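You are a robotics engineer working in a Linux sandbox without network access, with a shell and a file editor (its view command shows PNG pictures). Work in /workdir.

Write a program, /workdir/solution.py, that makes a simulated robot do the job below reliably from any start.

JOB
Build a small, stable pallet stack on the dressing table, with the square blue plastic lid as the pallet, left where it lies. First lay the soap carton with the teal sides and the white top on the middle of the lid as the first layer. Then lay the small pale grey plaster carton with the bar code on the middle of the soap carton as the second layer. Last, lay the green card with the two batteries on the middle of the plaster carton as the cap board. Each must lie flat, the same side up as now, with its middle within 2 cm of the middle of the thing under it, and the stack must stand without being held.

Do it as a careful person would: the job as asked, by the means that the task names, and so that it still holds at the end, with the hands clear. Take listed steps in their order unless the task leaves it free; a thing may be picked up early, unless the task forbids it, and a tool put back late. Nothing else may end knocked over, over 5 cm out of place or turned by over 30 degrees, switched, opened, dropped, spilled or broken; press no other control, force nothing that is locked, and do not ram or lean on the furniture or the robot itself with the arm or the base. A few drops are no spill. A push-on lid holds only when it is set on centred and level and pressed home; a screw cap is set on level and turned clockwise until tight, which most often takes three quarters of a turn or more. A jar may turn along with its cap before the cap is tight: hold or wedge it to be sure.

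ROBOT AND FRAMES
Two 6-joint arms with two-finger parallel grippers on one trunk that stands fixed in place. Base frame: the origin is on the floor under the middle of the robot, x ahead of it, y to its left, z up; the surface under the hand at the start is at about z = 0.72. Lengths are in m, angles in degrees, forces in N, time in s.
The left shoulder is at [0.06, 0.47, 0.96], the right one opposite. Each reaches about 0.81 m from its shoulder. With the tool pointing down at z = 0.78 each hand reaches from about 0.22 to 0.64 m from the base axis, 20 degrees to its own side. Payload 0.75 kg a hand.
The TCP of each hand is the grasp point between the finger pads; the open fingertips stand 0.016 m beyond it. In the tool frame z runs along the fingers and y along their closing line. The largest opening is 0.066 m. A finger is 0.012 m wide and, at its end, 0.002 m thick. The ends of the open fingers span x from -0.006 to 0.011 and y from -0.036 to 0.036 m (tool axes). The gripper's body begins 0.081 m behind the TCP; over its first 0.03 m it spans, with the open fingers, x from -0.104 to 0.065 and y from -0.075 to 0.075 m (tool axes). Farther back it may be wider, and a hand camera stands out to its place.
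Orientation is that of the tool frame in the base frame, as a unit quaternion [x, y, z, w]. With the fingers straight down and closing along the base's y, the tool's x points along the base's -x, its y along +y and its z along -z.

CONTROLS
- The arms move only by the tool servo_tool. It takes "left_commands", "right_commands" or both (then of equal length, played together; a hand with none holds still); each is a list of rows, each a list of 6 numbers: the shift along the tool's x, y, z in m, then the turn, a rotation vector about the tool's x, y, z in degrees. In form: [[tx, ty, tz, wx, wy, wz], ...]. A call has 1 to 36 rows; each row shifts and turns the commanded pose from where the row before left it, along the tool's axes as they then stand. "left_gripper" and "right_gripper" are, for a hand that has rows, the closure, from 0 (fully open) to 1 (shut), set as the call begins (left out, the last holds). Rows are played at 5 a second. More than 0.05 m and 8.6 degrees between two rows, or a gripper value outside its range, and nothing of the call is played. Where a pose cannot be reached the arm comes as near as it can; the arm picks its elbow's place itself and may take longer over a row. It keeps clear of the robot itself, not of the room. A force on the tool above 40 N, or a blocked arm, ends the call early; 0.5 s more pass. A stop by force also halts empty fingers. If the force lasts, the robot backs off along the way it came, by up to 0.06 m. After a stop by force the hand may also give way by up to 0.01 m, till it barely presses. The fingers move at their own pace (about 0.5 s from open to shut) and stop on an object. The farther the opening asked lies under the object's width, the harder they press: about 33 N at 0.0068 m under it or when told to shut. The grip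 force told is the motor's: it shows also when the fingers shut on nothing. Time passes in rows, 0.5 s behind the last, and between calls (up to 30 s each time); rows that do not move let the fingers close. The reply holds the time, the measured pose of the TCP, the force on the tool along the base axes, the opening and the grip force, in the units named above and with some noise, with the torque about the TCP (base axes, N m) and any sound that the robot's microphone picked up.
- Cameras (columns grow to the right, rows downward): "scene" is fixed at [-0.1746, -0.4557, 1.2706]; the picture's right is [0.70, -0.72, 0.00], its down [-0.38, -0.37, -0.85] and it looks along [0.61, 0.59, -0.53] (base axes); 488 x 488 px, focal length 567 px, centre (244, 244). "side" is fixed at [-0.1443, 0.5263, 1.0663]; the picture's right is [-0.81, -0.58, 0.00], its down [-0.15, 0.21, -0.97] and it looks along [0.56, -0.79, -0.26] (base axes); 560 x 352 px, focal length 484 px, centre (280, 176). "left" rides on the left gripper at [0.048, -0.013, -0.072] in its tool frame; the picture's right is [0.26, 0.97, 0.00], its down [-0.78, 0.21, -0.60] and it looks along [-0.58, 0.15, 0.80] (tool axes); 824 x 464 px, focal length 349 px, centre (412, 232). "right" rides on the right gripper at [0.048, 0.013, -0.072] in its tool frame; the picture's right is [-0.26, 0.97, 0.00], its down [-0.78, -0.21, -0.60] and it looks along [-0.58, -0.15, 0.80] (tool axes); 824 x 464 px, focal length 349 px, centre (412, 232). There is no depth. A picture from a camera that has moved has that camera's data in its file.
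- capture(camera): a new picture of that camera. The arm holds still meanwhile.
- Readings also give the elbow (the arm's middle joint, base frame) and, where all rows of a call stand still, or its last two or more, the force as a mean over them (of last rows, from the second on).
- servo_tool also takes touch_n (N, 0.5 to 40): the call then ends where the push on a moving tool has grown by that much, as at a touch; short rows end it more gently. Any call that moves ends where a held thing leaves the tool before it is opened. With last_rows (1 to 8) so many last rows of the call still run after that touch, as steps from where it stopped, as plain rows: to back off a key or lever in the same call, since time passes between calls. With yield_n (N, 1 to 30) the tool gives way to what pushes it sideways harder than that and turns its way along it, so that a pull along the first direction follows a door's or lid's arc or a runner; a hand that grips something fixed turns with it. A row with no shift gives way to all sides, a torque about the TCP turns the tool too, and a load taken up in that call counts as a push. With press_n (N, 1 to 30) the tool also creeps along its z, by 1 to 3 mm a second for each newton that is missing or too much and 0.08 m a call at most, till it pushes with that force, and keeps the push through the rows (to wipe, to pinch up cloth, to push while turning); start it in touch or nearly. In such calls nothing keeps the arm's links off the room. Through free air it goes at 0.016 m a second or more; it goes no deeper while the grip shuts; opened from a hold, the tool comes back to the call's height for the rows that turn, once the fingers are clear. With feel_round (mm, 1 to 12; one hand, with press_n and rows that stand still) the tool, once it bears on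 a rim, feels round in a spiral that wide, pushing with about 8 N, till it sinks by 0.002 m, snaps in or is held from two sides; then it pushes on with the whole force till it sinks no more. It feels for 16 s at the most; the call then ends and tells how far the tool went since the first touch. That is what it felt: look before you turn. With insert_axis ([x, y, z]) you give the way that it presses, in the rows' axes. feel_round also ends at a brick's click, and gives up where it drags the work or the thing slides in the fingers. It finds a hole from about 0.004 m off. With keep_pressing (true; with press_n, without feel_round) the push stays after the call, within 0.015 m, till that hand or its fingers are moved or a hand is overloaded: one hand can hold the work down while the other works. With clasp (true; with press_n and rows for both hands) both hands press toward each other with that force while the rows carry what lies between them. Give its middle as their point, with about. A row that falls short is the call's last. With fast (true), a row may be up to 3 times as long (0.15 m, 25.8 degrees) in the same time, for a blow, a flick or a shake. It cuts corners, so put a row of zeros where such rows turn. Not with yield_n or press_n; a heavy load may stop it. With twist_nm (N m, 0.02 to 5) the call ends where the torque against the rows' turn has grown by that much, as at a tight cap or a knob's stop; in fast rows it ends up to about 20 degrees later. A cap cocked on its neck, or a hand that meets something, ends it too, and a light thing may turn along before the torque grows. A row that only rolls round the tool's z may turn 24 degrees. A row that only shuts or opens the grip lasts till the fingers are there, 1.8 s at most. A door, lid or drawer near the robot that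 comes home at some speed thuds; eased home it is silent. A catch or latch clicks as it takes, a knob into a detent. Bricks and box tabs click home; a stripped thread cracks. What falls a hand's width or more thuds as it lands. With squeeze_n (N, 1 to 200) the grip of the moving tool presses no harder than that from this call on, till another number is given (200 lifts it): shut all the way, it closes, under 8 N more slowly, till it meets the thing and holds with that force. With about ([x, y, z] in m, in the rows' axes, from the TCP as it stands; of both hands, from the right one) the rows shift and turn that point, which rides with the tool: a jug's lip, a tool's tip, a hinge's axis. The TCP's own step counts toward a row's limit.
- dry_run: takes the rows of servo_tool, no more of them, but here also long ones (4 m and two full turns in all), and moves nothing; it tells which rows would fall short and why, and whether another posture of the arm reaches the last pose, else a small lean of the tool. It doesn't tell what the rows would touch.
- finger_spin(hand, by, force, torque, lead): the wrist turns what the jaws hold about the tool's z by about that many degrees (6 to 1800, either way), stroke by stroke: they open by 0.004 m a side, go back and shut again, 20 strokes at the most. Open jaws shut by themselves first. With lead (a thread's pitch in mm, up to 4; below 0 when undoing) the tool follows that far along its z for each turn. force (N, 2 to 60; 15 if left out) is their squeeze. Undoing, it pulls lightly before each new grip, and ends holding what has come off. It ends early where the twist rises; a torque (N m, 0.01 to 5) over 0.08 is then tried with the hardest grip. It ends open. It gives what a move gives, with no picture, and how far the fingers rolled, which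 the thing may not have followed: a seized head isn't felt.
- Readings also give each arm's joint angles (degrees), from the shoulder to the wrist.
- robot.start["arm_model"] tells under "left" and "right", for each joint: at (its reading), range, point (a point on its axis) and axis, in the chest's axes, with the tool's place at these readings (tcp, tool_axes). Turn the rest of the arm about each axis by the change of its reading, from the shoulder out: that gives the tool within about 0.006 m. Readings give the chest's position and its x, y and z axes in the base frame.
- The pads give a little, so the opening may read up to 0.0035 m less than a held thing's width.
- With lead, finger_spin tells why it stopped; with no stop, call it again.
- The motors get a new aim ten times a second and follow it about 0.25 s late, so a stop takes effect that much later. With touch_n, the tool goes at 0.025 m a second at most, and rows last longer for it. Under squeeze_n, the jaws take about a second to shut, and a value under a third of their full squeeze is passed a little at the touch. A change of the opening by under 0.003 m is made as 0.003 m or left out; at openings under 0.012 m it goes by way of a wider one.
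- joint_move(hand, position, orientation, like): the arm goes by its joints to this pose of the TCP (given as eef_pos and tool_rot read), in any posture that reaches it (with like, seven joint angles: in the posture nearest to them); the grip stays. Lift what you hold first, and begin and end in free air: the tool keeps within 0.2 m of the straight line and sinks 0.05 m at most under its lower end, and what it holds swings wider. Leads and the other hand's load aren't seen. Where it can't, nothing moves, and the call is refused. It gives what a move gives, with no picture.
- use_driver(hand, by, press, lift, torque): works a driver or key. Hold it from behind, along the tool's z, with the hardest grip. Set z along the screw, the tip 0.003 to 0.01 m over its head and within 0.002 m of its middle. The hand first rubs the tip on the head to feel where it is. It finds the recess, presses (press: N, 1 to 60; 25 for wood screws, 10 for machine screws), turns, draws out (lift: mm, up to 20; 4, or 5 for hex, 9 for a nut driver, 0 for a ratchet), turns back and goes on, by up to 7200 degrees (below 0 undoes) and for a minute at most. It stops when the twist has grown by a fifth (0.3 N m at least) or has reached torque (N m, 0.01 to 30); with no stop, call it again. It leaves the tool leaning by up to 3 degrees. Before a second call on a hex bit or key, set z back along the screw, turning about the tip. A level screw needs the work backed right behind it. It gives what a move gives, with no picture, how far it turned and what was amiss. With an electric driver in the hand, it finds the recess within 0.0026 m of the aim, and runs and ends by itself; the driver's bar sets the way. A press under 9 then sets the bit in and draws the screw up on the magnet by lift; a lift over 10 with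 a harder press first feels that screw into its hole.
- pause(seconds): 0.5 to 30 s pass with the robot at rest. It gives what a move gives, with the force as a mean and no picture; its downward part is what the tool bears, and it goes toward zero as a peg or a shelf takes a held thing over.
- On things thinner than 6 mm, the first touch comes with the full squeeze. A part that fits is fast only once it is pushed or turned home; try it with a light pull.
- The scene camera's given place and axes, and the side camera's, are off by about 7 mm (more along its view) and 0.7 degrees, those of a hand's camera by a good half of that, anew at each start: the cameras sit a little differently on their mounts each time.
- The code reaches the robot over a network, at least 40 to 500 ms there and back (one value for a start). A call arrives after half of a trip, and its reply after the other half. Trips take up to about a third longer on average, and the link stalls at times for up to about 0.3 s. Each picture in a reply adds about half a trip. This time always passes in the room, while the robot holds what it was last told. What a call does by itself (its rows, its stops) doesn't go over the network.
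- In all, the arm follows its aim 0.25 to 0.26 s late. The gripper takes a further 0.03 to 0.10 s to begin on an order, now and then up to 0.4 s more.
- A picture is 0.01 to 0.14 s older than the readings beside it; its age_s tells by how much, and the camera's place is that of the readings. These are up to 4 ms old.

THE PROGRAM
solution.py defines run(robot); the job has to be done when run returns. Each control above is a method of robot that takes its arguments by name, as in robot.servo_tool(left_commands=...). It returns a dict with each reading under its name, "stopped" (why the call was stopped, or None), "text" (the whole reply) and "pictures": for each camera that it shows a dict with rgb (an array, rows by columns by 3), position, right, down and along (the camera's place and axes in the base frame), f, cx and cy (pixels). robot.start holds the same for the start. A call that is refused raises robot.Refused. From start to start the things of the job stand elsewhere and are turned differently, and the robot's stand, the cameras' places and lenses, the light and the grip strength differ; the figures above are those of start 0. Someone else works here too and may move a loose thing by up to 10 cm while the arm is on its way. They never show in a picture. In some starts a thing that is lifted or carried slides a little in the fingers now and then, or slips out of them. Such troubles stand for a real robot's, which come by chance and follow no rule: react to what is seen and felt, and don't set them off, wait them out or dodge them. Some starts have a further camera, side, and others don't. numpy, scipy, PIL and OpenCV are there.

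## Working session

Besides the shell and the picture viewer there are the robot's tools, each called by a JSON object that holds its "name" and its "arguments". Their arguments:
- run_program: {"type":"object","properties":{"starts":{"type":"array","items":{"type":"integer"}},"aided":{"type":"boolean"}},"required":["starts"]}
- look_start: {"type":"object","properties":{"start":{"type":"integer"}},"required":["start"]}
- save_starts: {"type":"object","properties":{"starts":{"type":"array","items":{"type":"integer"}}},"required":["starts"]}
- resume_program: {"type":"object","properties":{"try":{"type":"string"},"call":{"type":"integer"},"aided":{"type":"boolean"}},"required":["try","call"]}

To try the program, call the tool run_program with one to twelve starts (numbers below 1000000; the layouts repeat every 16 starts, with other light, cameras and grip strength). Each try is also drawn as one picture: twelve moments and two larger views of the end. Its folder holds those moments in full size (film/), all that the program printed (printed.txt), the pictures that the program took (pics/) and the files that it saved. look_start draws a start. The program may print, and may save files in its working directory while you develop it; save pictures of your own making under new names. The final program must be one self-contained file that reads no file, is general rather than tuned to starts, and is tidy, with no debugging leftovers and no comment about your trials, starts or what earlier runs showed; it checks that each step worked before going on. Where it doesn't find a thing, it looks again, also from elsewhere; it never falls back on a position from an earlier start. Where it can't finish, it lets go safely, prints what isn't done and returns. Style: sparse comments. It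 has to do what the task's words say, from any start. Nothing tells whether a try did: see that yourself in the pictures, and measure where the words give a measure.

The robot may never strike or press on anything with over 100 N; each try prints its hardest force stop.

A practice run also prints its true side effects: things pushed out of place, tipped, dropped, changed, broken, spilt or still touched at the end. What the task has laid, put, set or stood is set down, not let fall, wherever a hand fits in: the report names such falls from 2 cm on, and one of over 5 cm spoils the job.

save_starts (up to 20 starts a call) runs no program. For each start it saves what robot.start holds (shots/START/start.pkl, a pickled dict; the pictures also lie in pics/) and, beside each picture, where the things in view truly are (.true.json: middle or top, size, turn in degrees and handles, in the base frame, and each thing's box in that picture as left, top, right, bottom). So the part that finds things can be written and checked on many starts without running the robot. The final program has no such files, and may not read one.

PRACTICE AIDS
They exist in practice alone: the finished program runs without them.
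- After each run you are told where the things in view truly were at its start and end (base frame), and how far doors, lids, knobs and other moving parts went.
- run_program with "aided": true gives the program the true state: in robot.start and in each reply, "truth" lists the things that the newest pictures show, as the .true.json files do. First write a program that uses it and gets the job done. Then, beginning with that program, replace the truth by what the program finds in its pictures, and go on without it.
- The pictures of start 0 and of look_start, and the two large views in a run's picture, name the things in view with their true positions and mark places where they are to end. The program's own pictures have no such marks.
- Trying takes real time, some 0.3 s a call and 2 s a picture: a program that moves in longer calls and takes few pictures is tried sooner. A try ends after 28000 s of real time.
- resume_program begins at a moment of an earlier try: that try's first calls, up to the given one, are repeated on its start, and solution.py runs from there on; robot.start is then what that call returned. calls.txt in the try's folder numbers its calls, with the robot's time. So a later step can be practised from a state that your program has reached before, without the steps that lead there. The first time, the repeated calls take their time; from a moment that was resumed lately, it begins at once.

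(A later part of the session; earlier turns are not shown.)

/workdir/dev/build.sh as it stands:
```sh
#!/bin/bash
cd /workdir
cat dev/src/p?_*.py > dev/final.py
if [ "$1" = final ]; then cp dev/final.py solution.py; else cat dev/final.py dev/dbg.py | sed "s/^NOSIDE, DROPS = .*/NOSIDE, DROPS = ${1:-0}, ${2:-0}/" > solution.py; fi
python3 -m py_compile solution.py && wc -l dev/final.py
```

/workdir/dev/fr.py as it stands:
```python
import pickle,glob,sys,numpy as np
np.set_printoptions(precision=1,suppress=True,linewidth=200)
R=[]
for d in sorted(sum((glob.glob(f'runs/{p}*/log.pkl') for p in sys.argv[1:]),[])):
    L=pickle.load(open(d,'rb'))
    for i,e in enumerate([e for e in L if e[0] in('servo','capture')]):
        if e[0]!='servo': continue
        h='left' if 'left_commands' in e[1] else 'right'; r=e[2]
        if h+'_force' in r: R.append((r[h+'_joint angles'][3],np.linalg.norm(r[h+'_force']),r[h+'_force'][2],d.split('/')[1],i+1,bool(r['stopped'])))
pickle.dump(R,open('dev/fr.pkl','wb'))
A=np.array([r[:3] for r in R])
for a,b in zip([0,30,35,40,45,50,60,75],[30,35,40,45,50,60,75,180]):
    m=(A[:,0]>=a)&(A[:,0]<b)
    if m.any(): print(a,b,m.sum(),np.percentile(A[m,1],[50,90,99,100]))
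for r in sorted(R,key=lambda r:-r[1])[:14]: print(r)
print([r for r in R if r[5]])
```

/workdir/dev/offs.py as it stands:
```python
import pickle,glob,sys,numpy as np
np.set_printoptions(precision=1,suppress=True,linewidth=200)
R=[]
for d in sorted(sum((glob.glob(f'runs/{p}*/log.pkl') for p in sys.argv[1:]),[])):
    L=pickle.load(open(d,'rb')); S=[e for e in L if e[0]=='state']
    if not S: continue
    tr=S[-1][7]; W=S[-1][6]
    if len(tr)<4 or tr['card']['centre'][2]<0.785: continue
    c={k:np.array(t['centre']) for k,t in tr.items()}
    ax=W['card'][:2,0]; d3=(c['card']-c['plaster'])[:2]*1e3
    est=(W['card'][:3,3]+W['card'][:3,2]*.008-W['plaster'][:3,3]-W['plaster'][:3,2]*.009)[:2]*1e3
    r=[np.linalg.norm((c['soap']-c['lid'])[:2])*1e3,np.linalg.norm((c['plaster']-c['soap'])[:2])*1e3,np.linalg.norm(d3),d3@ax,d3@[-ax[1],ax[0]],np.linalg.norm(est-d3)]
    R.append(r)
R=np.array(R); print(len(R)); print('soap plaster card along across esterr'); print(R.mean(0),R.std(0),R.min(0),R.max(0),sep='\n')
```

{"name": "run_program", "arguments": {"starts": [160,161,162,163,164,165,166,167,168,173,174,175], "aided": true}}

```text
start 160: the program ran to its end; ended at 224 s after 109 calls; force stops 0; side effects: none; picture: runs/024_start160/film.png
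truly, at the start (base frame, m): soap box middle [0.361, 0.122, 0.737], turned -90.0 degrees; food box lid middle [0.444, -0.152, 0.724], turned -86.0 degrees; plaster box middle [0.5, -0.03, 0.729], turned 104.0 degrees; battery pack middle [0.321, -0.213, 0.728], turned 0.0 degrees; toner cap middle [0.588, -0.166, 0.844], turned -40.0 degrees; toner bottle middle [0.588, -0.166, 0.79], turned -40.0 degrees; coral lip tint cap middle [0.6, -0.087, 0.804], turned -78.0 degrees; eye cream jar lid middle [0.606, -0.213, 0.762], turned -90.0 degrees; sun cream tube middle [0.612, -0.131, 0.779], turned 105.0 degrees; baby oil cap middle [0.674, -0.217, 0.837], turned -82.0 degrees; violet perfume cap middle [0.64, -0.163, 0.788], turned -40.0 degrees; eye cream jar middle [0.606, -0.213, 0.745], turned -90.0 degrees; powder brush middle [0.573, 0.083, 0.732], turned -32.0 degrees; coral lip tint middle [0.6, -0.087, 0.758], turned -78.0 degrees; serum cap middle [0.657, -0.093, 0.81], turned -160.0 degrees; powder compact lid middle [0.614, -0.287, 0.739], turned to -0.0 degrees (shut 0.0, open 110.0)
truly, at the end (base frame, m): soap box middle [0.45, -0.15, 0.746], turned -131.0 degrees; food box lid middle [0.445, -0.151, 0.724], turned -86.0 degrees; plaster box middle [0.448, -0.15, 0.773], turned 50.0 degrees; battery pack middle [0.445, -0.158, 0.79], turned 49.0 degrees; lip tint cap middle [0.333, -0.629, 0.803], turned -65.0 degrees; lip tint middle [0.333, -0.629, 0.757], turned -65.0 degrees; television power button middle [0.531, -0.53, 0.759], slid to -0.0 (shut 0.0, open 0.002); cotton pad box middle [0.493, -0.599, 0.775], turned -90.0 degrees; toner cap middle [0.588, -0.166, 0.844], turned -40.0 degrees; hair oil bottle middle [0.31, -0.679, 0.758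], turned -50.0 degrees; cloudy pouch middle [0.6, -0.425, 0.726]; toner bottle middle [0.588, -0.166, 0.79], turned -40.0 degrees; powder compact lid middle [0.614, -0.287, 0.739], turned to -0.0 degrees (shut 0.0, open 110.0); eye cream jar lid middle [0.606, -0.213, 0.762], turned -90.0 degrees; powder compact middle [0.614, -0.287, 0.729], turned -90.0 degrees; face wash tube middle [0.312, -0.72, 0.782], turned 140.0 degrees
truly, parts that move: powder compact lid turns from 0 (shut) to 110 (open) degrees: -0 at the start, -0 to -0 on the way, -0 at the end; top chest drawer slides from 0 (shut) to 328 (open) mm: 0 at the start, 0 to 0 on the way, 0 at the end; television power button slides from 0 (shut) to 2 (open) mm: -0 at the start, -0 to -0 on the way, -0 at the end; hair dryer switch slides from 0 (shut) to 14 (open) mm: -0 at the start, -0 to -0 on the way, -0 at the end; middle chest drawer slides from 0 (shut) to 328 (open) mm: 0 at the start, 0 to 0 on the way, 0 at the end
Done: the soap, the plaster and the card are stacked on the lid.
calls 109 real 383s

start 161: the program ran to its end; ended at 187 s after 85 calls; force stops 0; side effects: none; picture: runs/024_start161/film.png
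truly, at the start (base frame, m): soap box middle [0.409, 0.123, 0.737], turned -90.0 degrees; food box lid middle [0.387, -0.037, 0.724], turned -104.0 degrees; plaster box middle [0.537, 0.081, 0.729], turned 25.0 degrees; battery pack middle [0.411, -0.294, 0.728], turned 0.0 degrees; toner cap middle [0.638, -0.166, 0.844], turned -40.0 degrees; powder brush middle [0.623, 0.083, 0.732], turned -32.0 degrees; coral lip tint cap middle [0.65, -0.087, 0.804], turned -78.0 degrees; toner bottle middle [0.638, -0.166, 0.79], turned -40.0 degrees; hair dryer middle [0.758, 0.343, 0.754], turned 90.0 degrees; top chest drawer middle [0.512, 0.139, 0.588], slid to 0.0 (shut 0.0, open 0.328); sun cream tube middle [0.662, -0.131, 0.779], turned 105.0 degrees; hair brush middle [0.685, 0.08, 0.732], turned -86.0 degrees; coral lip tint middle [0.65, -0.087, 0.758], turned -78.0 degrees; eye cream jar lid middle [0.656, -0.213, 0.762], turned -90.0 degrees; violet perfume cap middle [0.69, -0.163, 0.788], turned -40.0 degrees; serum cap middle [0.707, -0.093, 0.81], turned -160.0 degrees
truly, at the end (base frame, m): soap box middle [0.387, -0.037, 0.746], turned -59.0 degrees; food box lid middle [0.387, -0.038, 0.724], turned -104.0 degrees; plaster box middle [0.388, -0.035, 0.773], turned -59.0 degrees; battery pack middle [0.39, -0.041, 0.79], turned 122.0 degrees; lip tint middle [0.383, -0.629, 0.757], turned -65.0 degrees; television power button middle [0.581, -0.53, 0.759], slid to -0.0 (shut 0.0, open 0.002); cotton pad box middle [0.542, -0.599, 0.775], turned -90.0 degrees; toner cap middle [0.638, -0.166, 0.844], turned -40.0 degrees; face wash tube middle [0.362, -0.72, 0.782], turned 140.0 degrees; plastic basket middle [0.41, -0.717, 0.774], turned -103.0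 degrees; cloudy pouch middle [0.65, -0.425, 0.726]; toner bottle middle [0.638, -0.166, 0.79], turned -40.0 degrees; eye cream jar lid middle [0.656, -0.213, 0.762], turned -90.0 degrees; powder compact lid middle [0.664, -0.287, 0.739], turned to -0.0 degrees (shut 0.0, open 110.0); day cream tube middle [0.356, -0.753, 0.78], turned 161.0 degrees; powder compact middle [0.664, -0.287, 0.729], turned -90.0 degrees
truly, parts that move: top chest drawer slides from 0 (shut) to 328 (open) mm: 0 at the start, 0 to 0 on the way, 0 at the end; powder compact lid turns from 0 (shut) to 110 (open) degrees: -0 at the start, -0 to -0 on the way, -0 at the end; hair dryer switch slides from 0 (shut) to 14 (open) mm: -0 at the start, -0 to -0 on the way, -0 at the end; television power button slides from 0 (shut) to 2 (open) mm: -0 at the start, -0 to -0 on the way, -0 at the end; middle chest drawer slides from 0 (shut) to 328 (open) mm: 0 at the start, 0 to 0 on the way, 0 at the end
Setback: the soap is not where it was.
Setback: the card slipped out.
Done: the soap, the plaster and the card are stacked on the lid.
calls 85 real 315s

start 162: the program ran to its end; ended at 219 s after 117 calls; force stops 0; side effects: none; picture: runs/024_start162/film.png
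truly, at the start (base frame, m): soap box middle [0.433, 0.11, 0.737], turned -90.0 degrees; food box lid middle [0.327, -0.167, 0.724], turned 74.0 degrees; plaster box middle [0.433, -0.019, 0.729], turned -83.0 degrees; battery pack middle [0.484, -0.315, 0.728], turned 0.0 degrees; toner cap middle [0.588, -0.216, 0.844], turned -40.0 degrees; coral lip tint cap middle [0.6, -0.137, 0.804], turned -78.0 degrees; toner bottle middle [0.588, -0.216, 0.79], turned -40.0 degrees; sun cream tube middle [0.612, -0.181, 0.779], turned 105.0 degrees; coral lip tint middle [0.6, -0.137, 0.758], turned -78.0 degrees; eye cream jar lid middle [0.606, -0.263, 0.762], turned -90.0 degrees; violet perfume cap middle [0.64, -0.213, 0.788], turned -40.0 degrees; serum cap middle [0.657, -0.143, 0.81], turned -160.0 degrees; baby oil cap middle [0.674, -0.267, 0.837], turned -82.0 degrees; eye cream jar middle [0.606, -0.263, 0.745], turned -90.0 degrees; sun cream tube cap middle [0.612, -0.181, 0.733], turned 105.0 degrees; violet perfume middle [0.64, -0.213, 0.759], turned -40.0 degrees
truly, at the end (base frame, m): soap box middle [0.328, -0.164, 0.746], turned -61.0 degrees; food box lid middle [0.327, -0.166, 0.724], turned 74.0 degrees; plaster box middle [0.331, -0.164, 0.773], turned -62.0 degrees; battery pack middle [0.336, -0.172, 0.79], turned 117.0 degrees; toner cap middle [0.588, -0.216, 0.844], turned -40.0 degrees; lip tint cap middle [0.333, -0.679, 0.803], turned -65.0 degrees; toner bottle middle [0.588, -0.216, 0.79], turned -40.0 degrees; eye cream jar lid middle [0.606, -0.263, 0.762], turned -90.0 degrees; television power button middle [0.531, -0.58, 0.759], slid to -0.0 (shut 0.0, open 0.002); powder compact lid middle [0.613, -0.337, 0.739], turned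 to -0.0 degrees (shut 0.0, open 110.0); eye cream jar middle [0.606, -0.263, 0.745], turned -90.0 degrees; powder compact middle [0.614, -0.337, 0.729], turned -90.0 degrees; cotton pad box middle [0.492, -0.649, 0.775], turned -90.0 degrees; cloudy pouch middle [0.6, -0.475, 0.726]; baby oil cap middle [0.674, -0.267, 0.837], turned -82.0 degrees; coral lip tint cap middle [0.6, -0.137, 0.804], turned -78.0 degrees
truly, parts that move: powder compact lid turns from 0 (shut) to 110 (open) degrees: -0 at the start, -0 to -0 on the way, -0 at the end; top chest drawer slides from 0 (shut) to 328 (open) mm: 0 at the start, 0 to 0 on the way, 0 at the end; hair dryer switch slides from 0 (shut) to 14 (open) mm: -0 at the start, -0 to -0 on the way, -0 at the end; television power button slides from 0 (shut) to 2 (open) mm: -0 at the start, -0 to -0 on the way, -0 at the end
Done: the soap, the plaster and the card are stacked on the lid.
calls 117 real 370s

start 163: the program ran to its end; ended at 303 s after 147 calls; force stops 0; side effects: none; picture: runs/024_start163/film.png
truly, at the start (base frame, m): soap box middle [0.308, 0.164, 0.737], turned -90.0 degrees; food box lid middle [0.415, -0.173, 0.724], turned 53.0 degrees; plaster box middle [0.463, 0.052, 0.729], turned 150.0 degrees; battery pack middle [0.347, -0.344, 0.728], turned 0.0 degrees; toner cap middle [0.588, -0.166, 0.844], turned -40.0 degrees; toner bottle middle [0.588, -0.166, 0.79], turned -40.0 degrees; coral lip tint cap middle [0.6, -0.087, 0.804], turned -78.0 degrees; eye cream jar lid middle [0.606, -0.213, 0.762], turned -90.0 degrees; sun cream tube middle [0.612, -0.131, 0.779], turned 105.0 degrees; violet perfume cap middle [0.64, -0.163, 0.788], turned -40.0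 degrees; baby oil cap middle [0.674, -0.217, 0.837], turned -82.0 degrees; eye cream jar middle [0.606, -0.213, 0.745], turned -90.0 degrees; coral lip tint middle [0.6, -0.087, 0.758], turned -78.0 degrees; serum cap middle [0.657, -0.093, 0.81], turned -160.0 degrees; sun cream tube cap middle [0.612, -0.131, 0.733], turned 105.0 degrees; powder compact lid middle [0.614, -0.287, 0.739], turned to -0.0 degrees (shut 0.0, open 110.0)
truly, at the end (base frame, m): soap box middle [0.412, -0.174, 0.746], turned -82.0 degrees; food box lid middle [0.416, -0.172, 0.724], turned 53.0 degrees; plaster box middle [0.409, -0.177, 0.773], turned 97.0 degrees; battery pack middle [0.41, -0.184, 0.79], turned 98.0 degrees; television power button middle [0.531, -0.53, 0.759], slid to -0.0 (shut 0.0, open 0.002); cotton pad box middle [0.492, -0.599, 0.775], turned -90.0 degrees; toner cap middle [0.588, -0.166, 0.844], turned -40.0 degrees; cloudy pouch middle [0.6, -0.425, 0.726]; toner bottle middle [0.588, -0.166, 0.79], turned -40.0 degrees; eye cream jar lid middle [0.606, -0.213, 0.762], turned -90.0 degrees; powder compact lid middle [0.614, -0.287, 0.739], turned to -0.0 degrees (shut 0.0, open 110.0); powder compact middle [0.614, -0.287, 0.729], turned -90.0 degrees; eye cream jar middle [0.606, -0.213, 0.745], turned -90.0 degrees; face wash tube middle [0.312, -0.72, 0.782], turned 140.0 degrees; emery board middle [0.632, -0.339, 0.725], turned 0.0 degrees; baby oil cap middle [0.674, -0.217, 0.837], turned -82.0 degrees
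truly, parts that move: powder compact lid turns from 0 (shut) to 110 (open) degrees: -0 at the start, -0 to -0 on the way, -0 at the end; television power button slides from 0 (shut) to 2 (open) mm: -0 at the start, -0 to -0 on the way, -0 at the end; top chest drawer slides from 0 (shut) to 328 (open) mm: 0 at the start, 0 to 0 on the way, 0 at the end
Done: the soap, the plaster and the card are stacked on the lid.
calls 147 real 467s

start 164: the program ran to its end; ended at 196 s after 91 calls; force stops 0; side effects: none; picture: runs/024_start164/film.png
truly, at the start (base frame, m): soap box middle [0.327, 0.247, 0.737], turned -90.0 degrees; food box lid middle [0.376, -0.063, 0.724], turned -90.0 degrees; plaster box middle [0.464, 0.052, 0.729], turned -50.0 degrees; battery pack middle [0.446, -0.158, 0.728], turned 0.0 degrees; powder brush middle [0.573, 0.133, 0.732], turned -32.0 degrees; toner cap middle [0.588, -0.116, 0.844], turned -40.0 degrees; coral lip tint cap middle [0.6, -0.037, 0.804], turned -78.0 degrees; hair brush middle [0.635, 0.13, 0.732], turned -86.0 degrees; toner bottle middle [0.588, -0.116, 0.79], turned -40.0 degrees; coral lip tint middle [0.6, -0.037, 0.758], turned -78.0 degrees; hair dryer middle [0.708, 0.393, 0.754], turned 90.0 degrees; sun cream tube middle [0.612, -0.081, 0.779], turned 105.0 degrees; top chest drawer middle [0.462, 0.189, 0.588], slid to 0.0 (shut 0.0, open 0.328); eye cream jar lid middle [0.606, -0.163, 0.762], turned -90.0 degrees; sun cream tube cap middle [0.612, -0.081, 0.733], turned 105.0 degrees; hair dryer switch middle [0.726, 0.34, 0.769], slid to -0.0 (shut 0.0, open 0.014)
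truly, at the end (base frame, m): soap box middle [0.379, -0.064, 0.746], turned 136.0 degrees; food box lid middle [0.376, -0.063, 0.724], turned -90.0 degrees; plaster box middle [0.378, -0.058, 0.773], turned -59.0 degrees; battery pack middle [0.375, -0.053, 0.79], turned -60.0 degrees; lip tint cap middle [0.333, -0.579, 0.803], turned -65.0 degrees; cotton pad box middle [0.492, -0.549, 0.775], turned -90.0 degrees; television power button middle [0.531, -0.48, 0.759], slid to -0.0 (shut 0.0, open 0.002); plastic basket middle [0.36, -0.667, 0.774], turned -103.0 degrees; cloudy pouch middle [0.6, -0.375, 0.726]; toner cap middle [0.588, -0.116, 0.844], turned -40.0 degrees; face mask box middle [0.381, -0.679, 0.74], turned -103.0 degrees; powder compact lid middle [0.614, -0.237, 0.739], turned to -0.0 degrees (shut 0.0, open 110.0); powder compact middle [0.614, -0.237, 0.729], turned -90.0 degrees; eye cream jar lid middle [0.606, -0.163, 0.762], turned -90.0 degrees; emery board middle [0.632, -0.289, 0.725], turned 0.0 degrees; toner bottle middle [0.588, -0.116, 0.79], turned -40.0 degrees
truly, parts that move: top chest drawer slides from 0 (shut) to 328 (open) mm: 0 at the start, 0 to 0 on the way, 0 at the end; hair dryer switch slides from 0 (shut) to 14 (open) mm: -0 at the start, -0 to -0 on the way, -0 at the end; powder compact lid turns from 0 (shut) to 110 (open) degrees: -0 at the start, -0 to -0 on the way, -0 at the end; middle chest drawer slides from 0 (shut) to 328 (open) mm: 0 at the start, 0 to 0 on the way, 0 at the end; television power button slides from 0 (shut) to 2 (open) mm: -0 at the start, -0 to -0 on the way, -0 at the end
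Done: the soap, the plaster and the card are stacked on the lid.
calls 91 real 321s

start 165: the program ran to its end; ended at 278 s after 142 calls; force stops 0; side effects: none; picture: runs/024_start165/film.png
truly, at the start (base frame, m): soap box middle [0.302, 0.117, 0.737], turned -90.0 degrees; food box lid middle [0.333, -0.126, 0.724], turned -145.0 degrees; plaster box middle [0.441, 0.047, 0.729], turned 95.0 degrees; battery pack middle [0.381, -0.271, 0.728], turned 0.0 degrees; toner cap middle [0.588, -0.216, 0.844], turned -40.0 degrees; toner bottle middle [0.588, -0.216, 0.79], turned -40.0 degrees; coral lip tint cap middle [0.6, -0.137, 0.804], turned -78.0 degrees; sun cream tube middle [0.612, -0.181, 0.779], turned 105.0 degrees; eye cream jar lid middle [0.606, -0.263, 0.762], turned -90.0 degrees; violet perfume cap middle [0.64, -0.213, 0.788], turned -40.0 degrees; baby oil cap middle [0.674, -0.267, 0.837], turned -82.0 degrees; coral lip tint middle [0.6, -0.137, 0.758], turned -78.0 degrees; eye cream jar middle [0.606, -0.263, 0.745], turned -90.0 degrees; serum cap middle [0.657, -0.143, 0.81], turned -160.0 degrees; powder brush middle [0.573, 0.033, 0.732], turned -32.0 degrees; sun cream tube cap middle [0.612, -0.181, 0.733], turned 105.0 degrees
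truly, at the end (base frame, m): soap box middle [0.334, -0.126, 0.746], turned -101.0 degrees; food box lid middle [0.333, -0.125, 0.724], turned -145.0 degrees; plaster box middle [0.333, -0.128, 0.773], turned 79.0 degrees; battery pack middle [0.331, -0.132, 0.79], turned 78.0 degrees; toner cap middle [0.588, -0.216, 0.844], turned -40.0 degrees; lip tint cap middle [0.333, -0.679, 0.803], turned -65.0 degrees; toner bottle middle [0.588, -0.216, 0.79], turned -40.0 degrees; eye cream jar lid middle [0.606, -0.263, 0.762], turned -90.0 degrees; television power button middle [0.531, -0.58, 0.759], slid to -0.0 (shut 0.0, open 0.002); powder compact lid middle [0.614, -0.337, 0.739], turned to -0.0 degrees (shut 0.0, open 110.0); eye cream jar middle [0.606, -0.263, 0.745], turned -90.0 degrees; powder compact middle [0.614, -0.337, 0.729], turned -90.0 degrees; cotton pad box middle [0.493, -0.649, 0.775], turned -90.0 degrees; cloudy pouch middle [0.6, -0.475, 0.726]; baby oil cap middle [0.674, -0.267, 0.837], turned -82.0 degrees; sun cream tube middle [0.612, -0.181, 0.779], turned 105.0 degrees
truly, parts that move: television power button slides from 0 (shut) to 2 (open) mm: -0 at the start, -0 to -0 on the way, -0 at the end; top chest drawer slides from 0 (shut) to 328 (open) mm: 0 at the start, 0 to 0 on the way, 0 at the end; powder compact lid turns from 0 (shut) to 110 (open) degrees: -0 at the start, -0 to -0 on the way, -0 at the end; middle chest drawer slides from 0 (shut) to 328 (open) mm: 0 at the start, 0 to 0 on the way, 0 at the end
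Done: the soap, the plaster and the card are stacked on the lid.
calls 142 real 446s

start 166: the program ran to its end; ended at 288 s after 151 calls; force stops 0; side effects: none; picture: runs/024_start166/film.png
truly, at the start (base frame, m): soap box middle [0.425, 0.165, 0.737], turned -90.0 degrees; food box lid middle [0.396, -0.133, 0.724], turned -125.0 degrees; plaster box middle [0.505, 0.06, 0.729], turned 69.0 degrees; battery pack middle [0.374, -0.272, 0.728], turned 0.0 degrees; toner cap middle [0.588, -0.166, 0.844], turned -40.0 degrees; toner bottle middle [0.588, -0.166, 0.79], turned -40.0 degrees; coral lip tint cap middle [0.6, -0.087, 0.804], turned -78.0 degrees; eye cream jar lid middle [0.606, -0.213, 0.762], turned -90.0 degrees; sun cream tube middle [0.612, -0.131, 0.779], turned 105.0 degrees; violet perfume cap middle [0.64, -0.163, 0.788], turned -40.0 degrees; eye cream jar middle [0.606, -0.213, 0.745], turned -90.0 degrees; coral lip tint middle [0.6, -0.087, 0.758], turned -78.0 degrees; baby oil cap middle [0.674, -0.217, 0.837], turned -82.0 degrees; serum cap middle [0.657, -0.093, 0.81], turned -160.0 degrees; sun cream tube cap middle [0.612, -0.131, 0.733], turned 105.0 degrees; powder compact lid middle [0.614, -0.287, 0.739], turned to -0.0 degrees (shut 0.0, open 110.0)
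truly, at the end (base frame, m): soap box middle [0.398, -0.133, 0.746], turned -80.0 degrees; food box lid middle [0.397, -0.132, 0.724], turned -125.0 degrees; plaster box middle [0.402, -0.133, 0.773], turned 99.0 degrees; battery pack middle [0.407, -0.138, 0.79], turned 99.0 degrees; television power button middle [0.531, -0.53, 0.759], slid to -0.0 (shut 0.0, open 0.002); cotton pad box middle [0.492, -0.599, 0.775], turned -90.0 degrees; toner cap middle [0.588, -0.166, 0.844], turned -40.0 degrees; cloudy pouch middle [0.6, -0.425, 0.726]; powder compact lid middle [0.614, -0.287, 0.739], turned to -0.0 degrees (shut 0.0, open 110.0); toner bottle middle [0.588, -0.166, 0.79], turned -40.0 degrees; eye cream jar lid middle [0.606, -0.213, 0.762], turned -90.0 degrees; powder compact middle [0.614, -0.287, 0.729], turned -90.0 degrees; eye cream jar middle [0.606, -0.213, 0.745], turned -90.0 degrees; face wash tube middle [0.312, -0.72, 0.782], turned 140.0 degrees; emery board middle [0.632, -0.339, 0.725], turned 0.0 degrees; baby oil cap middle [0.674, -0.217, 0.837], turned -82.0 degrees
truly, parts that move: powder compact lid turns from 0 (shut) to 110 (open) degrees: -0 at the start, -0 to -0 on the way, -0 at the end; television power button slides from 0 (shut) to 2 (open) mm: -0 at the start, -0 to -0 on the way, -0 at the end; hair dryer switch slides from 0 (shut) to 14 (open) mm: -0 at the start, -0 to -0 on the way, -0 at the end
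Done: the soap, the plaster and the card are stacked on the lid.
calls 151 real 452s

start 167: the program ran to its end; ended at 283 s after 141 calls; force stops 0; side effects: none; picture: runs/024_start167/film.png
truly, at the start (base frame, m): soap box middle [0.398, 0.148, 0.737], turned -90.0 degrees; food box lid middle [0.389, -0.137, 0.724], turned -19.0 degrees; plaster box middle [0.43, 0.014, 0.729], turned -46.0 degrees; battery pack middle [0.458, -0.263, 0.728], turned 0.0 degrees; toner cap middle [0.588, -0.166, 0.844], turned -40.0 degrees; coral lip tint cap middle [0.6, -0.087, 0.804], turned -78.0 degrees; toner bottle middle [0.588, -0.166, 0.79], turned -40.0 degrees; powder brush middle [0.573, 0.083, 0.732], turned -32.0 degrees; sun cream tube middle [0.612, -0.131, 0.779], turned 105.0 degrees; coral lip tint middle [0.6, -0.087, 0.758], turned -78.0 degrees; eye cream jar lid middle [0.606, -0.213, 0.762], turned -90.0 degrees; violet perfume cap middle [0.64, -0.163, 0.788], turned -40.0 degrees; serum cap middle [0.657, -0.093, 0.81], turned -160.0 degrees; baby oil cap middle [0.674, -0.217, 0.837], turned -82.0 degrees; eye cream jar middle [0.606, -0.213, 0.745], turned -90.0 degrees; hair brush middle [0.635, 0.08, 0.732], turned -86.0 degrees
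truly, at the end (base frame, m): soap box middle [0.391, -0.142, 0.746], turned -65.0 degrees; food box lid middle [0.39, -0.137, 0.724], turned -19.0 degrees; plaster box middle [0.393, -0.141, 0.773], turned -65.0 degrees; battery pack middle [0.395, -0.144, 0.79], turned 114.0 degrees; lip tint middle [0.333, -0.629, 0.757], turned -65.0 degrees; television power button middle [0.531, -0.53, 0.759], slid to -0.0 (shut 0.0, open 0.002); cotton pad box middle [0.492, -0.599, 0.775], turned -90.0 degrees; toner cap middle [0.588, -0.166, 0.844], turned -40.0 degrees; cloudy pouch middle [0.6, -0.425, 0.726]; toner bottle middle [0.588, -0.166, 0.79], turned -40.0 degrees; eye cream jar lid middle [0.606, -0.213, 0.762], turned -90.0 degrees; powder compact lid middle [0.614, -0.287, 0.739], turned to -0.0 degrees (shut 0.0, open 110.0); powder compact middle [0.614, -0.287, 0.729], turned -90.0 degrees; face wash tube middle [0.312, -0.72, 0.782], turned 140.0 degrees; eye cream jar middle [0.606, -0.213, 0.745], turned -90.0 degrees; emery board middle [0.632, -0.339, 0.725], turned 0.0 degrees
truly, parts that move: powder compact lid turns from 0 (shut) to 110 (open) degrees: -0 at the start, -0 to -0 on the way, -0 at the end; top chest drawer slides from 0 (shut) to 328 (open) mm: 0 at the start, 0 to 0 on the way, 0 at the end; hair dryer switch slides from 0 (shut) to 14 (open) mm: -0 at the start, -0 to -0 on the way, -0 at the end; television power button slides from 0 (shut) to 2 (open) mm: -0 at the start, -0 to -0 on the way, -0 at the end
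Done: the soap, the plaster and the card are stacked on the lid.
calls 141 real 462s

start 168: the program ran to its end; ended at 310 s after 143 calls; force stops 0; side effects: none; picture: runs/024_start168/film.png
truly, at the start (base frame, m): soap box middle [0.407, 0.146, 0.737], turned -90.0 degrees; food box lid middle [0.458, -0.132, 0.724], turned -121.0 degrees; plaster box middle [0.47, 0.028, 0.729], turned 121.0 degrees; battery pack middle [0.388, -0.335, 0.728], turned 0.0 degrees; powder brush middle [0.573, 0.083, 0.732], turned -32.0 degrees; toner cap middle [0.588, -0.166, 0.844], turned -40.0 degrees; hair brush middle [0.635, 0.08, 0.732], turned -86.0 degrees; hair dryer middle [0.708, 0.343, 0.754], turned 90.0 degrees; coral lip tint cap middle [0.6, -0.087, 0.804], turned -78.0 degrees; top chest drawer middle [0.462, 0.139, 0.588], slid to 0.0 (shut 0.0, open 0.328); toner bottle middle [0.588, -0.166, 0.79], turned -40.0 degrees; coral lip tint middle [0.6, -0.087, 0.758], turned -78.0 degrees; sun cream tube middle [0.612, -0.131, 0.779], turned 105.0 degrees; hair dryer switch middle [0.726, 0.29, 0.769], slid to -0.0 (shut 0.0, open 0.014); serum cap middle [0.657, -0.093, 0.81], turned -160.0 degrees; eye cream jar lid middle [0.606, -0.213, 0.762], turned -90.0 degrees
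truly, at the end (base frame, m): soap box middle [0.455, -0.134, 0.746], turned -166.0 degrees; food box lid middle [0.459, -0.132, 0.724], turned -121.0 degrees; plaster box middle [0.453, -0.131, 0.773], turned 14.0 degrees; battery pack middle [0.447, -0.135, 0.79], turned 14.0 degrees; lip tint cap middle [0.333, -0.629, 0.803], turned -65.0 degrees; lip tint middle [0.333, -0.629, 0.757], turned -65.0 degrees; television power button middle [0.531, -0.53, 0.759], slid to -0.0 (shut 0.0, open 0.002); cotton pad box middle [0.493, -0.599, 0.775], turned -90.0 degrees; toner cap middle [0.588, -0.166, 0.844], turned -40.0 degrees; hair oil bottle middle [0.31, -0.679, 0.758], turned -50.0 degrees; cloudy pouch middle [0.6, -0.425, 0.726]; powder compact lid middle [0.614, -0.287, 0.739], turned to -0.0 degrees (shut 0.0, open 110.0); eye cream jar lid middle [0.606, -0.213, 0.762], turned -90.0 degrees; toner bottle middle [0.588, -0.166, 0.79], turned -40.0 degrees; face wash tube middle [0.312, -0.72, 0.782], turned 140.0 degrees; powder compact middle [0.614, -0.287, 0.729], turned -90.0 degrees
truly, parts that move: top chest drawer slides from 0 (shut) to 328 (open) mm: 0 at the start, 0 to 0 on the way, 0 at the end; hair dryer switch slides from 0 (shut) to 14 (open) mm: -0 at the start, -0 to -0 on the way, -0 at the end; middle chest drawer slides from 0 (shut) to 328 (open) mm: 0 at the start, 0 to 0 on the way, 0 at the end; powder compact lid turns from 0 (shut) to 110 (open) degrees: -0 at the start, -0 to -0 on the way, -0 at the end; television power button slides from 0 (shut) to 2 (open) mm: -0 at the start, -0 to -0 on the way, -0 at the end
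Done: the soap, the plaster and the card are stacked on the lid.
calls 143 real 480s

start 173: the program ran to its end; ended at 270 s after 121 calls; force stops 0; side effects: none; picture: runs/024_start173/film.png
truly, at the start (base frame, m): soap box middle [0.321, 0.136, 0.737], turned -90.0 degrees; food box lid middle [0.369, -0.177, 0.724], turned 146.0 degrees; plaster box middle [0.444, -0.047, 0.729], turned -107.0 degrees; battery pack middle [0.33, -0.405, 0.728], turned 0.0 degrees; toner cap middle [0.538, -0.216, 0.844], turned -40.0 degrees; baby oil cap middle [0.624, -0.267, 0.837], turned -82.0 degrees; eye cream jar lid middle [0.556, -0.263, 0.762], turned -90.0 degrees; powder compact lid middle [0.563, -0.337, 0.739], turned to -0.0 degrees (shut 0.0, open 110.0); toner bottle middle [0.538, -0.216, 0.79], turned -40.0 degrees; powder compact middle [0.564, -0.337, 0.729], turned -90.0 degrees; eye cream jar middle [0.556, -0.263, 0.745], turned -90.0 degrees; emery board middle [0.582, -0.389, 0.725], turned 0.0 degrees; violet perfume cap middle [0.59, -0.213, 0.788], turned -40.0 degrees; baby oil bottle middle [0.624, -0.267, 0.785], turned -82.0 degrees; travel pot lid middle [0.67, -0.373, 0.782], turned -90.0 degrees; cloudy pouch middle [0.55, -0.475, 0.726]
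truly, at the end (base frame, m): soap box middle [0.37, -0.177, 0.746], turned -79.0 degrees; food box lid middle [0.369, -0.176, 0.724], turned 146.0 degrees; plaster box middle [0.369, -0.178, 0.773], turned -78.0 degrees; battery pack middle [0.37, -0.185, 0.79], turned 103.0 degrees; toner cap middle [0.538, -0.216, 0.844], turned -40.0 degrees; toner bottle middle [0.538, -0.216, 0.79], turned -40.0 degrees; eye cream jar lid middle [0.556, -0.263, 0.762], turned -90.0 degrees; powder compact lid middle [0.563, -0.337, 0.739], turned to -0.0 degrees (shut 0.0, open 110.0); television power button middle [0.481, -0.58, 0.759], slid to -0.0 (shut 0.0, open 0.002); eye cream jar middle [0.556, -0.263, 0.745], turned -90.0 degrees; powder compact middle [0.564, -0.337, 0.729], turned -90.0 degrees; baby oil cap middle [0.624, -0.267, 0.837], turned -82.0 degrees; lip tint cap middle [0.283, -0.679, 0.803], turned -65.0 degrees; cloudy pouch middle [0.55, -0.475, 0.726]; sun cream tube middle [0.562, -0.181, 0.779], turned 105.0 degrees; violet perfume cap middle [0.59, -0.213, 0.788], turned -40.0 degrees
truly, parts that move: powder compact lid turns from 0 (shut) to 110 (open) degrees: -0 at the start, -0 to -0 on the way, -0 at the end; television power button slides from 0 (shut) to 2 (open) mm: -0 at the start, -0 to -0 on the way, -0 at the end; top chest drawer slides from 0 (shut) to 328 (open) mm: 0 at the start, 0 to 0 on the way, 0 at the end; middle chest drawer slides from 0 (shut) to 328 (open) mm: 0 at the start, 0 to 0 on the way, 0 at the end
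Setback: the plaster has moved.
Done: the soap, the plaster and the card are stacked on the lid.
calls 121 real 433s

start 174: the program ran to its end; ended at 255 s after 119 calls; force stops 0; side effects: none; picture: runs/024_start174/film.png
truly, at the start (base frame, m): soap box middle [0.427, 0.21, 0.737], turned -90.0 degrees; food box lid middle [0.41, -0.027, 0.724], turned -75.0 degrees; plaster box middle [0.438, 0.094, 0.729], turned -107.0 degrees; battery pack middle [0.375, -0.377, 0.728], turned 0.0 degrees; toner cap middle [0.588, -0.166, 0.844], turned -40.0 degrees; toner bottle middle [0.588, -0.166, 0.79], turned -40.0 degrees; coral lip tint cap middle [0.6, -0.087, 0.804], turned -78.0 degrees; sun cream tube middle [0.612, -0.131, 0.779], turned 105.0 degrees; eye cream jar lid middle [0.606, -0.213, 0.762], turned -90.0 degrees; coral lip tint middle [0.6, -0.087, 0.758], turned -78.0 degrees; violet perfume cap middle [0.64, -0.163, 0.788], turned -40.0 degrees; eye cream jar middle [0.606, -0.213, 0.745], turned -90.0 degrees; serum cap middle [0.657, -0.093, 0.81], turned -160.0 degrees; baby oil cap middle [0.674, -0.217, 0.837], turned -82.0 degrees; sun cream tube cap middle [0.612, -0.131, 0.733], turned 105.0 degrees; violet perfume middle [0.64, -0.163, 0.759], turned -40.0 degrees
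truly, at the end (base frame, m): soap box middle [0.412, -0.032, 0.746], turned -31.0 degrees; food box lid middle [0.411, -0.028, 0.724], turned -75.0 degrees; plaster box middle [0.413, -0.03, 0.773], turned -30.0 degrees; battery pack middle [0.415, -0.019, 0.79], turned -90.0 degrees; lip tint cap middle [0.333, -0.629, 0.803], turned -65.0 degrees; television power button middle [0.531, -0.53, 0.759], slid to -0.0 (shut 0.0, open 0.002); cotton pad box middle [0.492, -0.599, 0.775], turned -90.0 degrees; toner cap middle [0.588, -0.166, 0.844], turned -40.0 degrees; cloudy pouch middle [0.6, -0.425, 0.726]; toner bottle middle [0.588, -0.166, 0.79], turned -40.0 degrees; eye cream jar lid middle [0.606, -0.213, 0.762], turned -90.0 degrees; powder compact lid middle [0.614, -0.287, 0.739], turned to -0.0 degrees (shut 0.0, open 110.0); powder compact middle [0.614, -0.287, 0.729], turned -90.0 degrees; eye cream jar middle [0.606, -0.213, 0.745], turned -90.0 degrees; emery board middle [0.632, -0.339, 0.725], turned 0.0 degrees; face wash tube middle [0.312, -0.72, 0.782], turned 140.0 degrees
truly, parts that move: powder compact lid turns from 0 (shut) to 110 (open) degrees: -0 at the start, -0 to -0 on the way, -0 at the end; top chest drawer slides from 0 (shut) to 328 (open) mm: 0 at the start, 0 to 0 on the way, 0 at the end; hair dryer switch slides from 0 (shut) to 14 (open) mm: -0 at the start, -0 to -0 on the way, -0 at the end; channel down button slides from 0 (shut) to 2 (open) mm: -0 at the start, -0 to -0 on the way, -0 at the end; middle chest drawer slides from 0 (shut) to 328 (open) mm: 0 at the start, 0 to 0 on the way, 0 at the end; television power button slides from 0 (shut) to 2 (open) mm: -0 at the start, -0 to -0 on the way, -0 at the end
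Done: the soap, the plaster and the card are stacked on the lid.
calls 119 real 428s

start 175: the program ran to its end; ended at 226 s after 98 calls; force stops 0; side effects: none; picture: runs/024_start175/film.png
truly, at the start (base frame, m): soap box middle [0.322, 0.045, 0.737], turned -90.0 degrees; food box lid middle [0.343, -0.088, 0.724], turned 113.0 degrees; plaster box middle [0.44, 0.108, 0.729], turned -70.0 degrees; battery pack middle [0.383, -0.39, 0.728], turned 0.0 degrees; toner cap middle [0.588, -0.166, 0.844], turned -40.0 degrees; baby oil cap middle [0.674, -0.217, 0.837], turned -82.0 degrees; eye cream jar lid middle [0.606, -0.213, 0.762], turned -90.0 degrees; powder compact lid middle [0.614, -0.287, 0.739], turned to -0.0 degrees (shut 0.0, open 110.0); powder brush middle [0.573, 0.083, 0.732], turned -32.0 degrees; toner bottle middle [0.588, -0.166, 0.79], turned -40.0 degrees; powder compact middle [0.614, -0.287, 0.729], turned -90.0 degrees; eye cream jar middle [0.606, -0.213, 0.745], turned -90.0 degrees; emery board middle [0.632, -0.339, 0.725], turned 0.0 degrees; cloudy pouch middle [0.6, -0.425, 0.726]; baby oil bottle middle [0.674, -0.217, 0.785], turned -82.0 degrees; television power button middle [0.531, -0.53, 0.759], slid to -0.0 (shut 0.0, open 0.002)
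truly, at the end (base frame, m): soap box middle [0.346, -0.085, 0.746], turned -113.0 degrees; food box lid middle [0.344, -0.087, 0.724], turned 113.0 degrees; plaster box middle [0.344, -0.084, 0.773], turned -68.0 degrees; battery pack middle [0.347, -0.091, 0.79], turned 113.0 degrees; lip tint cap middle [0.333, -0.629, 0.803], turned -65.0 degrees; lip tint middle [0.333, -0.629, 0.757], turned -65.0 degrees; television power button middle [0.531, -0.53, 0.759], slid to -0.0 (shut 0.0, open 0.002); toner cap middle [0.588, -0.166, 0.844], turned -40.0 degrees; cotton pad box middle [0.492, -0.599, 0.775], turned -90.0 degrees; lid middle [0.31, -0.679, 0.79], turned -50.0 degrees; toner bottle middle [0.588, -0.166, 0.79], turned -40.0 degrees; cloudy pouch middle [0.6, -0.425, 0.726]; eye cream jar lid middle [0.606, -0.213, 0.762], turned -90.0 degrees; powder compact lid middle [0.614, -0.287, 0.739], turned to -0.0 degrees (shut 0.0, open 110.0); powder compact middle [0.614, -0.287, 0.729], turned -90.0 degrees; eye cream jar middle [0.606, -0.213, 0.745], turned -90.0 degrees
truly, parts that move: powder compact lid turns from 0 (shut) to 110 (open) degrees: -0 at the start, -0 to -0 on the way, -0 at the end; television power button slides from 0 (shut) to 2 (open) mm: -0 at the start, -0 to -0 on the way, -0 at the end; top chest drawer slides from 0 (shut) to 328 (open) mm: 0 at the start, 0 to 0 on the way, 0 at the end; middle chest drawer slides from 0 (shut) to 328 (open) mm: 0 at the start, 0 to 0 on the way, 0 at the end; hair dryer switch slides from 0 (shut) to 14 (open) mm: -0 at the start, -0 to -0 on the way, -0 at the end
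Done: the soap, the plaster and the card are stacked on the lid.
calls 98 real 355s
```

```bash
cd /workdir; python3 dev/fr.py 024 | head -6; python3 dev/offs.py 024; dev/build.sh final; cmp solution.py dev/final.py && grep -cE 'pickle|truth|open\(' solution.py; grep -n '#' solution.py
```

```text
40 45 2 [27.7 32.9 34.1 34.2]
45 50 1 [29.1 29.1 29.1 29.1]
50 60 68 [18.5 26.9 28.9 29.6]
60 75 304 [16.6 24.1 26.9 27.6]
75 180 643 [12.4 18.6 23.  24.8]
(43.9, np.float64(34.19049575539963), -10.5, '024_start167', 36, False)
12
soap plaster card along across esterr
[ 3.1  3.   7.1 -6.9 -0.5  1.3]
[1.5 1.3 2.  2.  1.8 1. ]
[  1.    1.4   3.6 -11.   -4.2   0.2]
[ 5.1  6.1 11.2 -3.6  2.   4.5]
1342 dev/final.py
0
19:# Geometry
91:# Models of the things
93:# Colour change across an edge, outward, in (brightness, green - red, blue - green).
212:# Fitting the models to pictures
510:# Arms
512:# How far each joint's command has to lead it, going down and going up, in degrees.
515:# The robot's own frame fills the space behind and below this (x, z).
573:        # In a stretched arm, the joints' friction reads as a force near the limit.
641:# What is where
892:# Planning
1057:# The job
```

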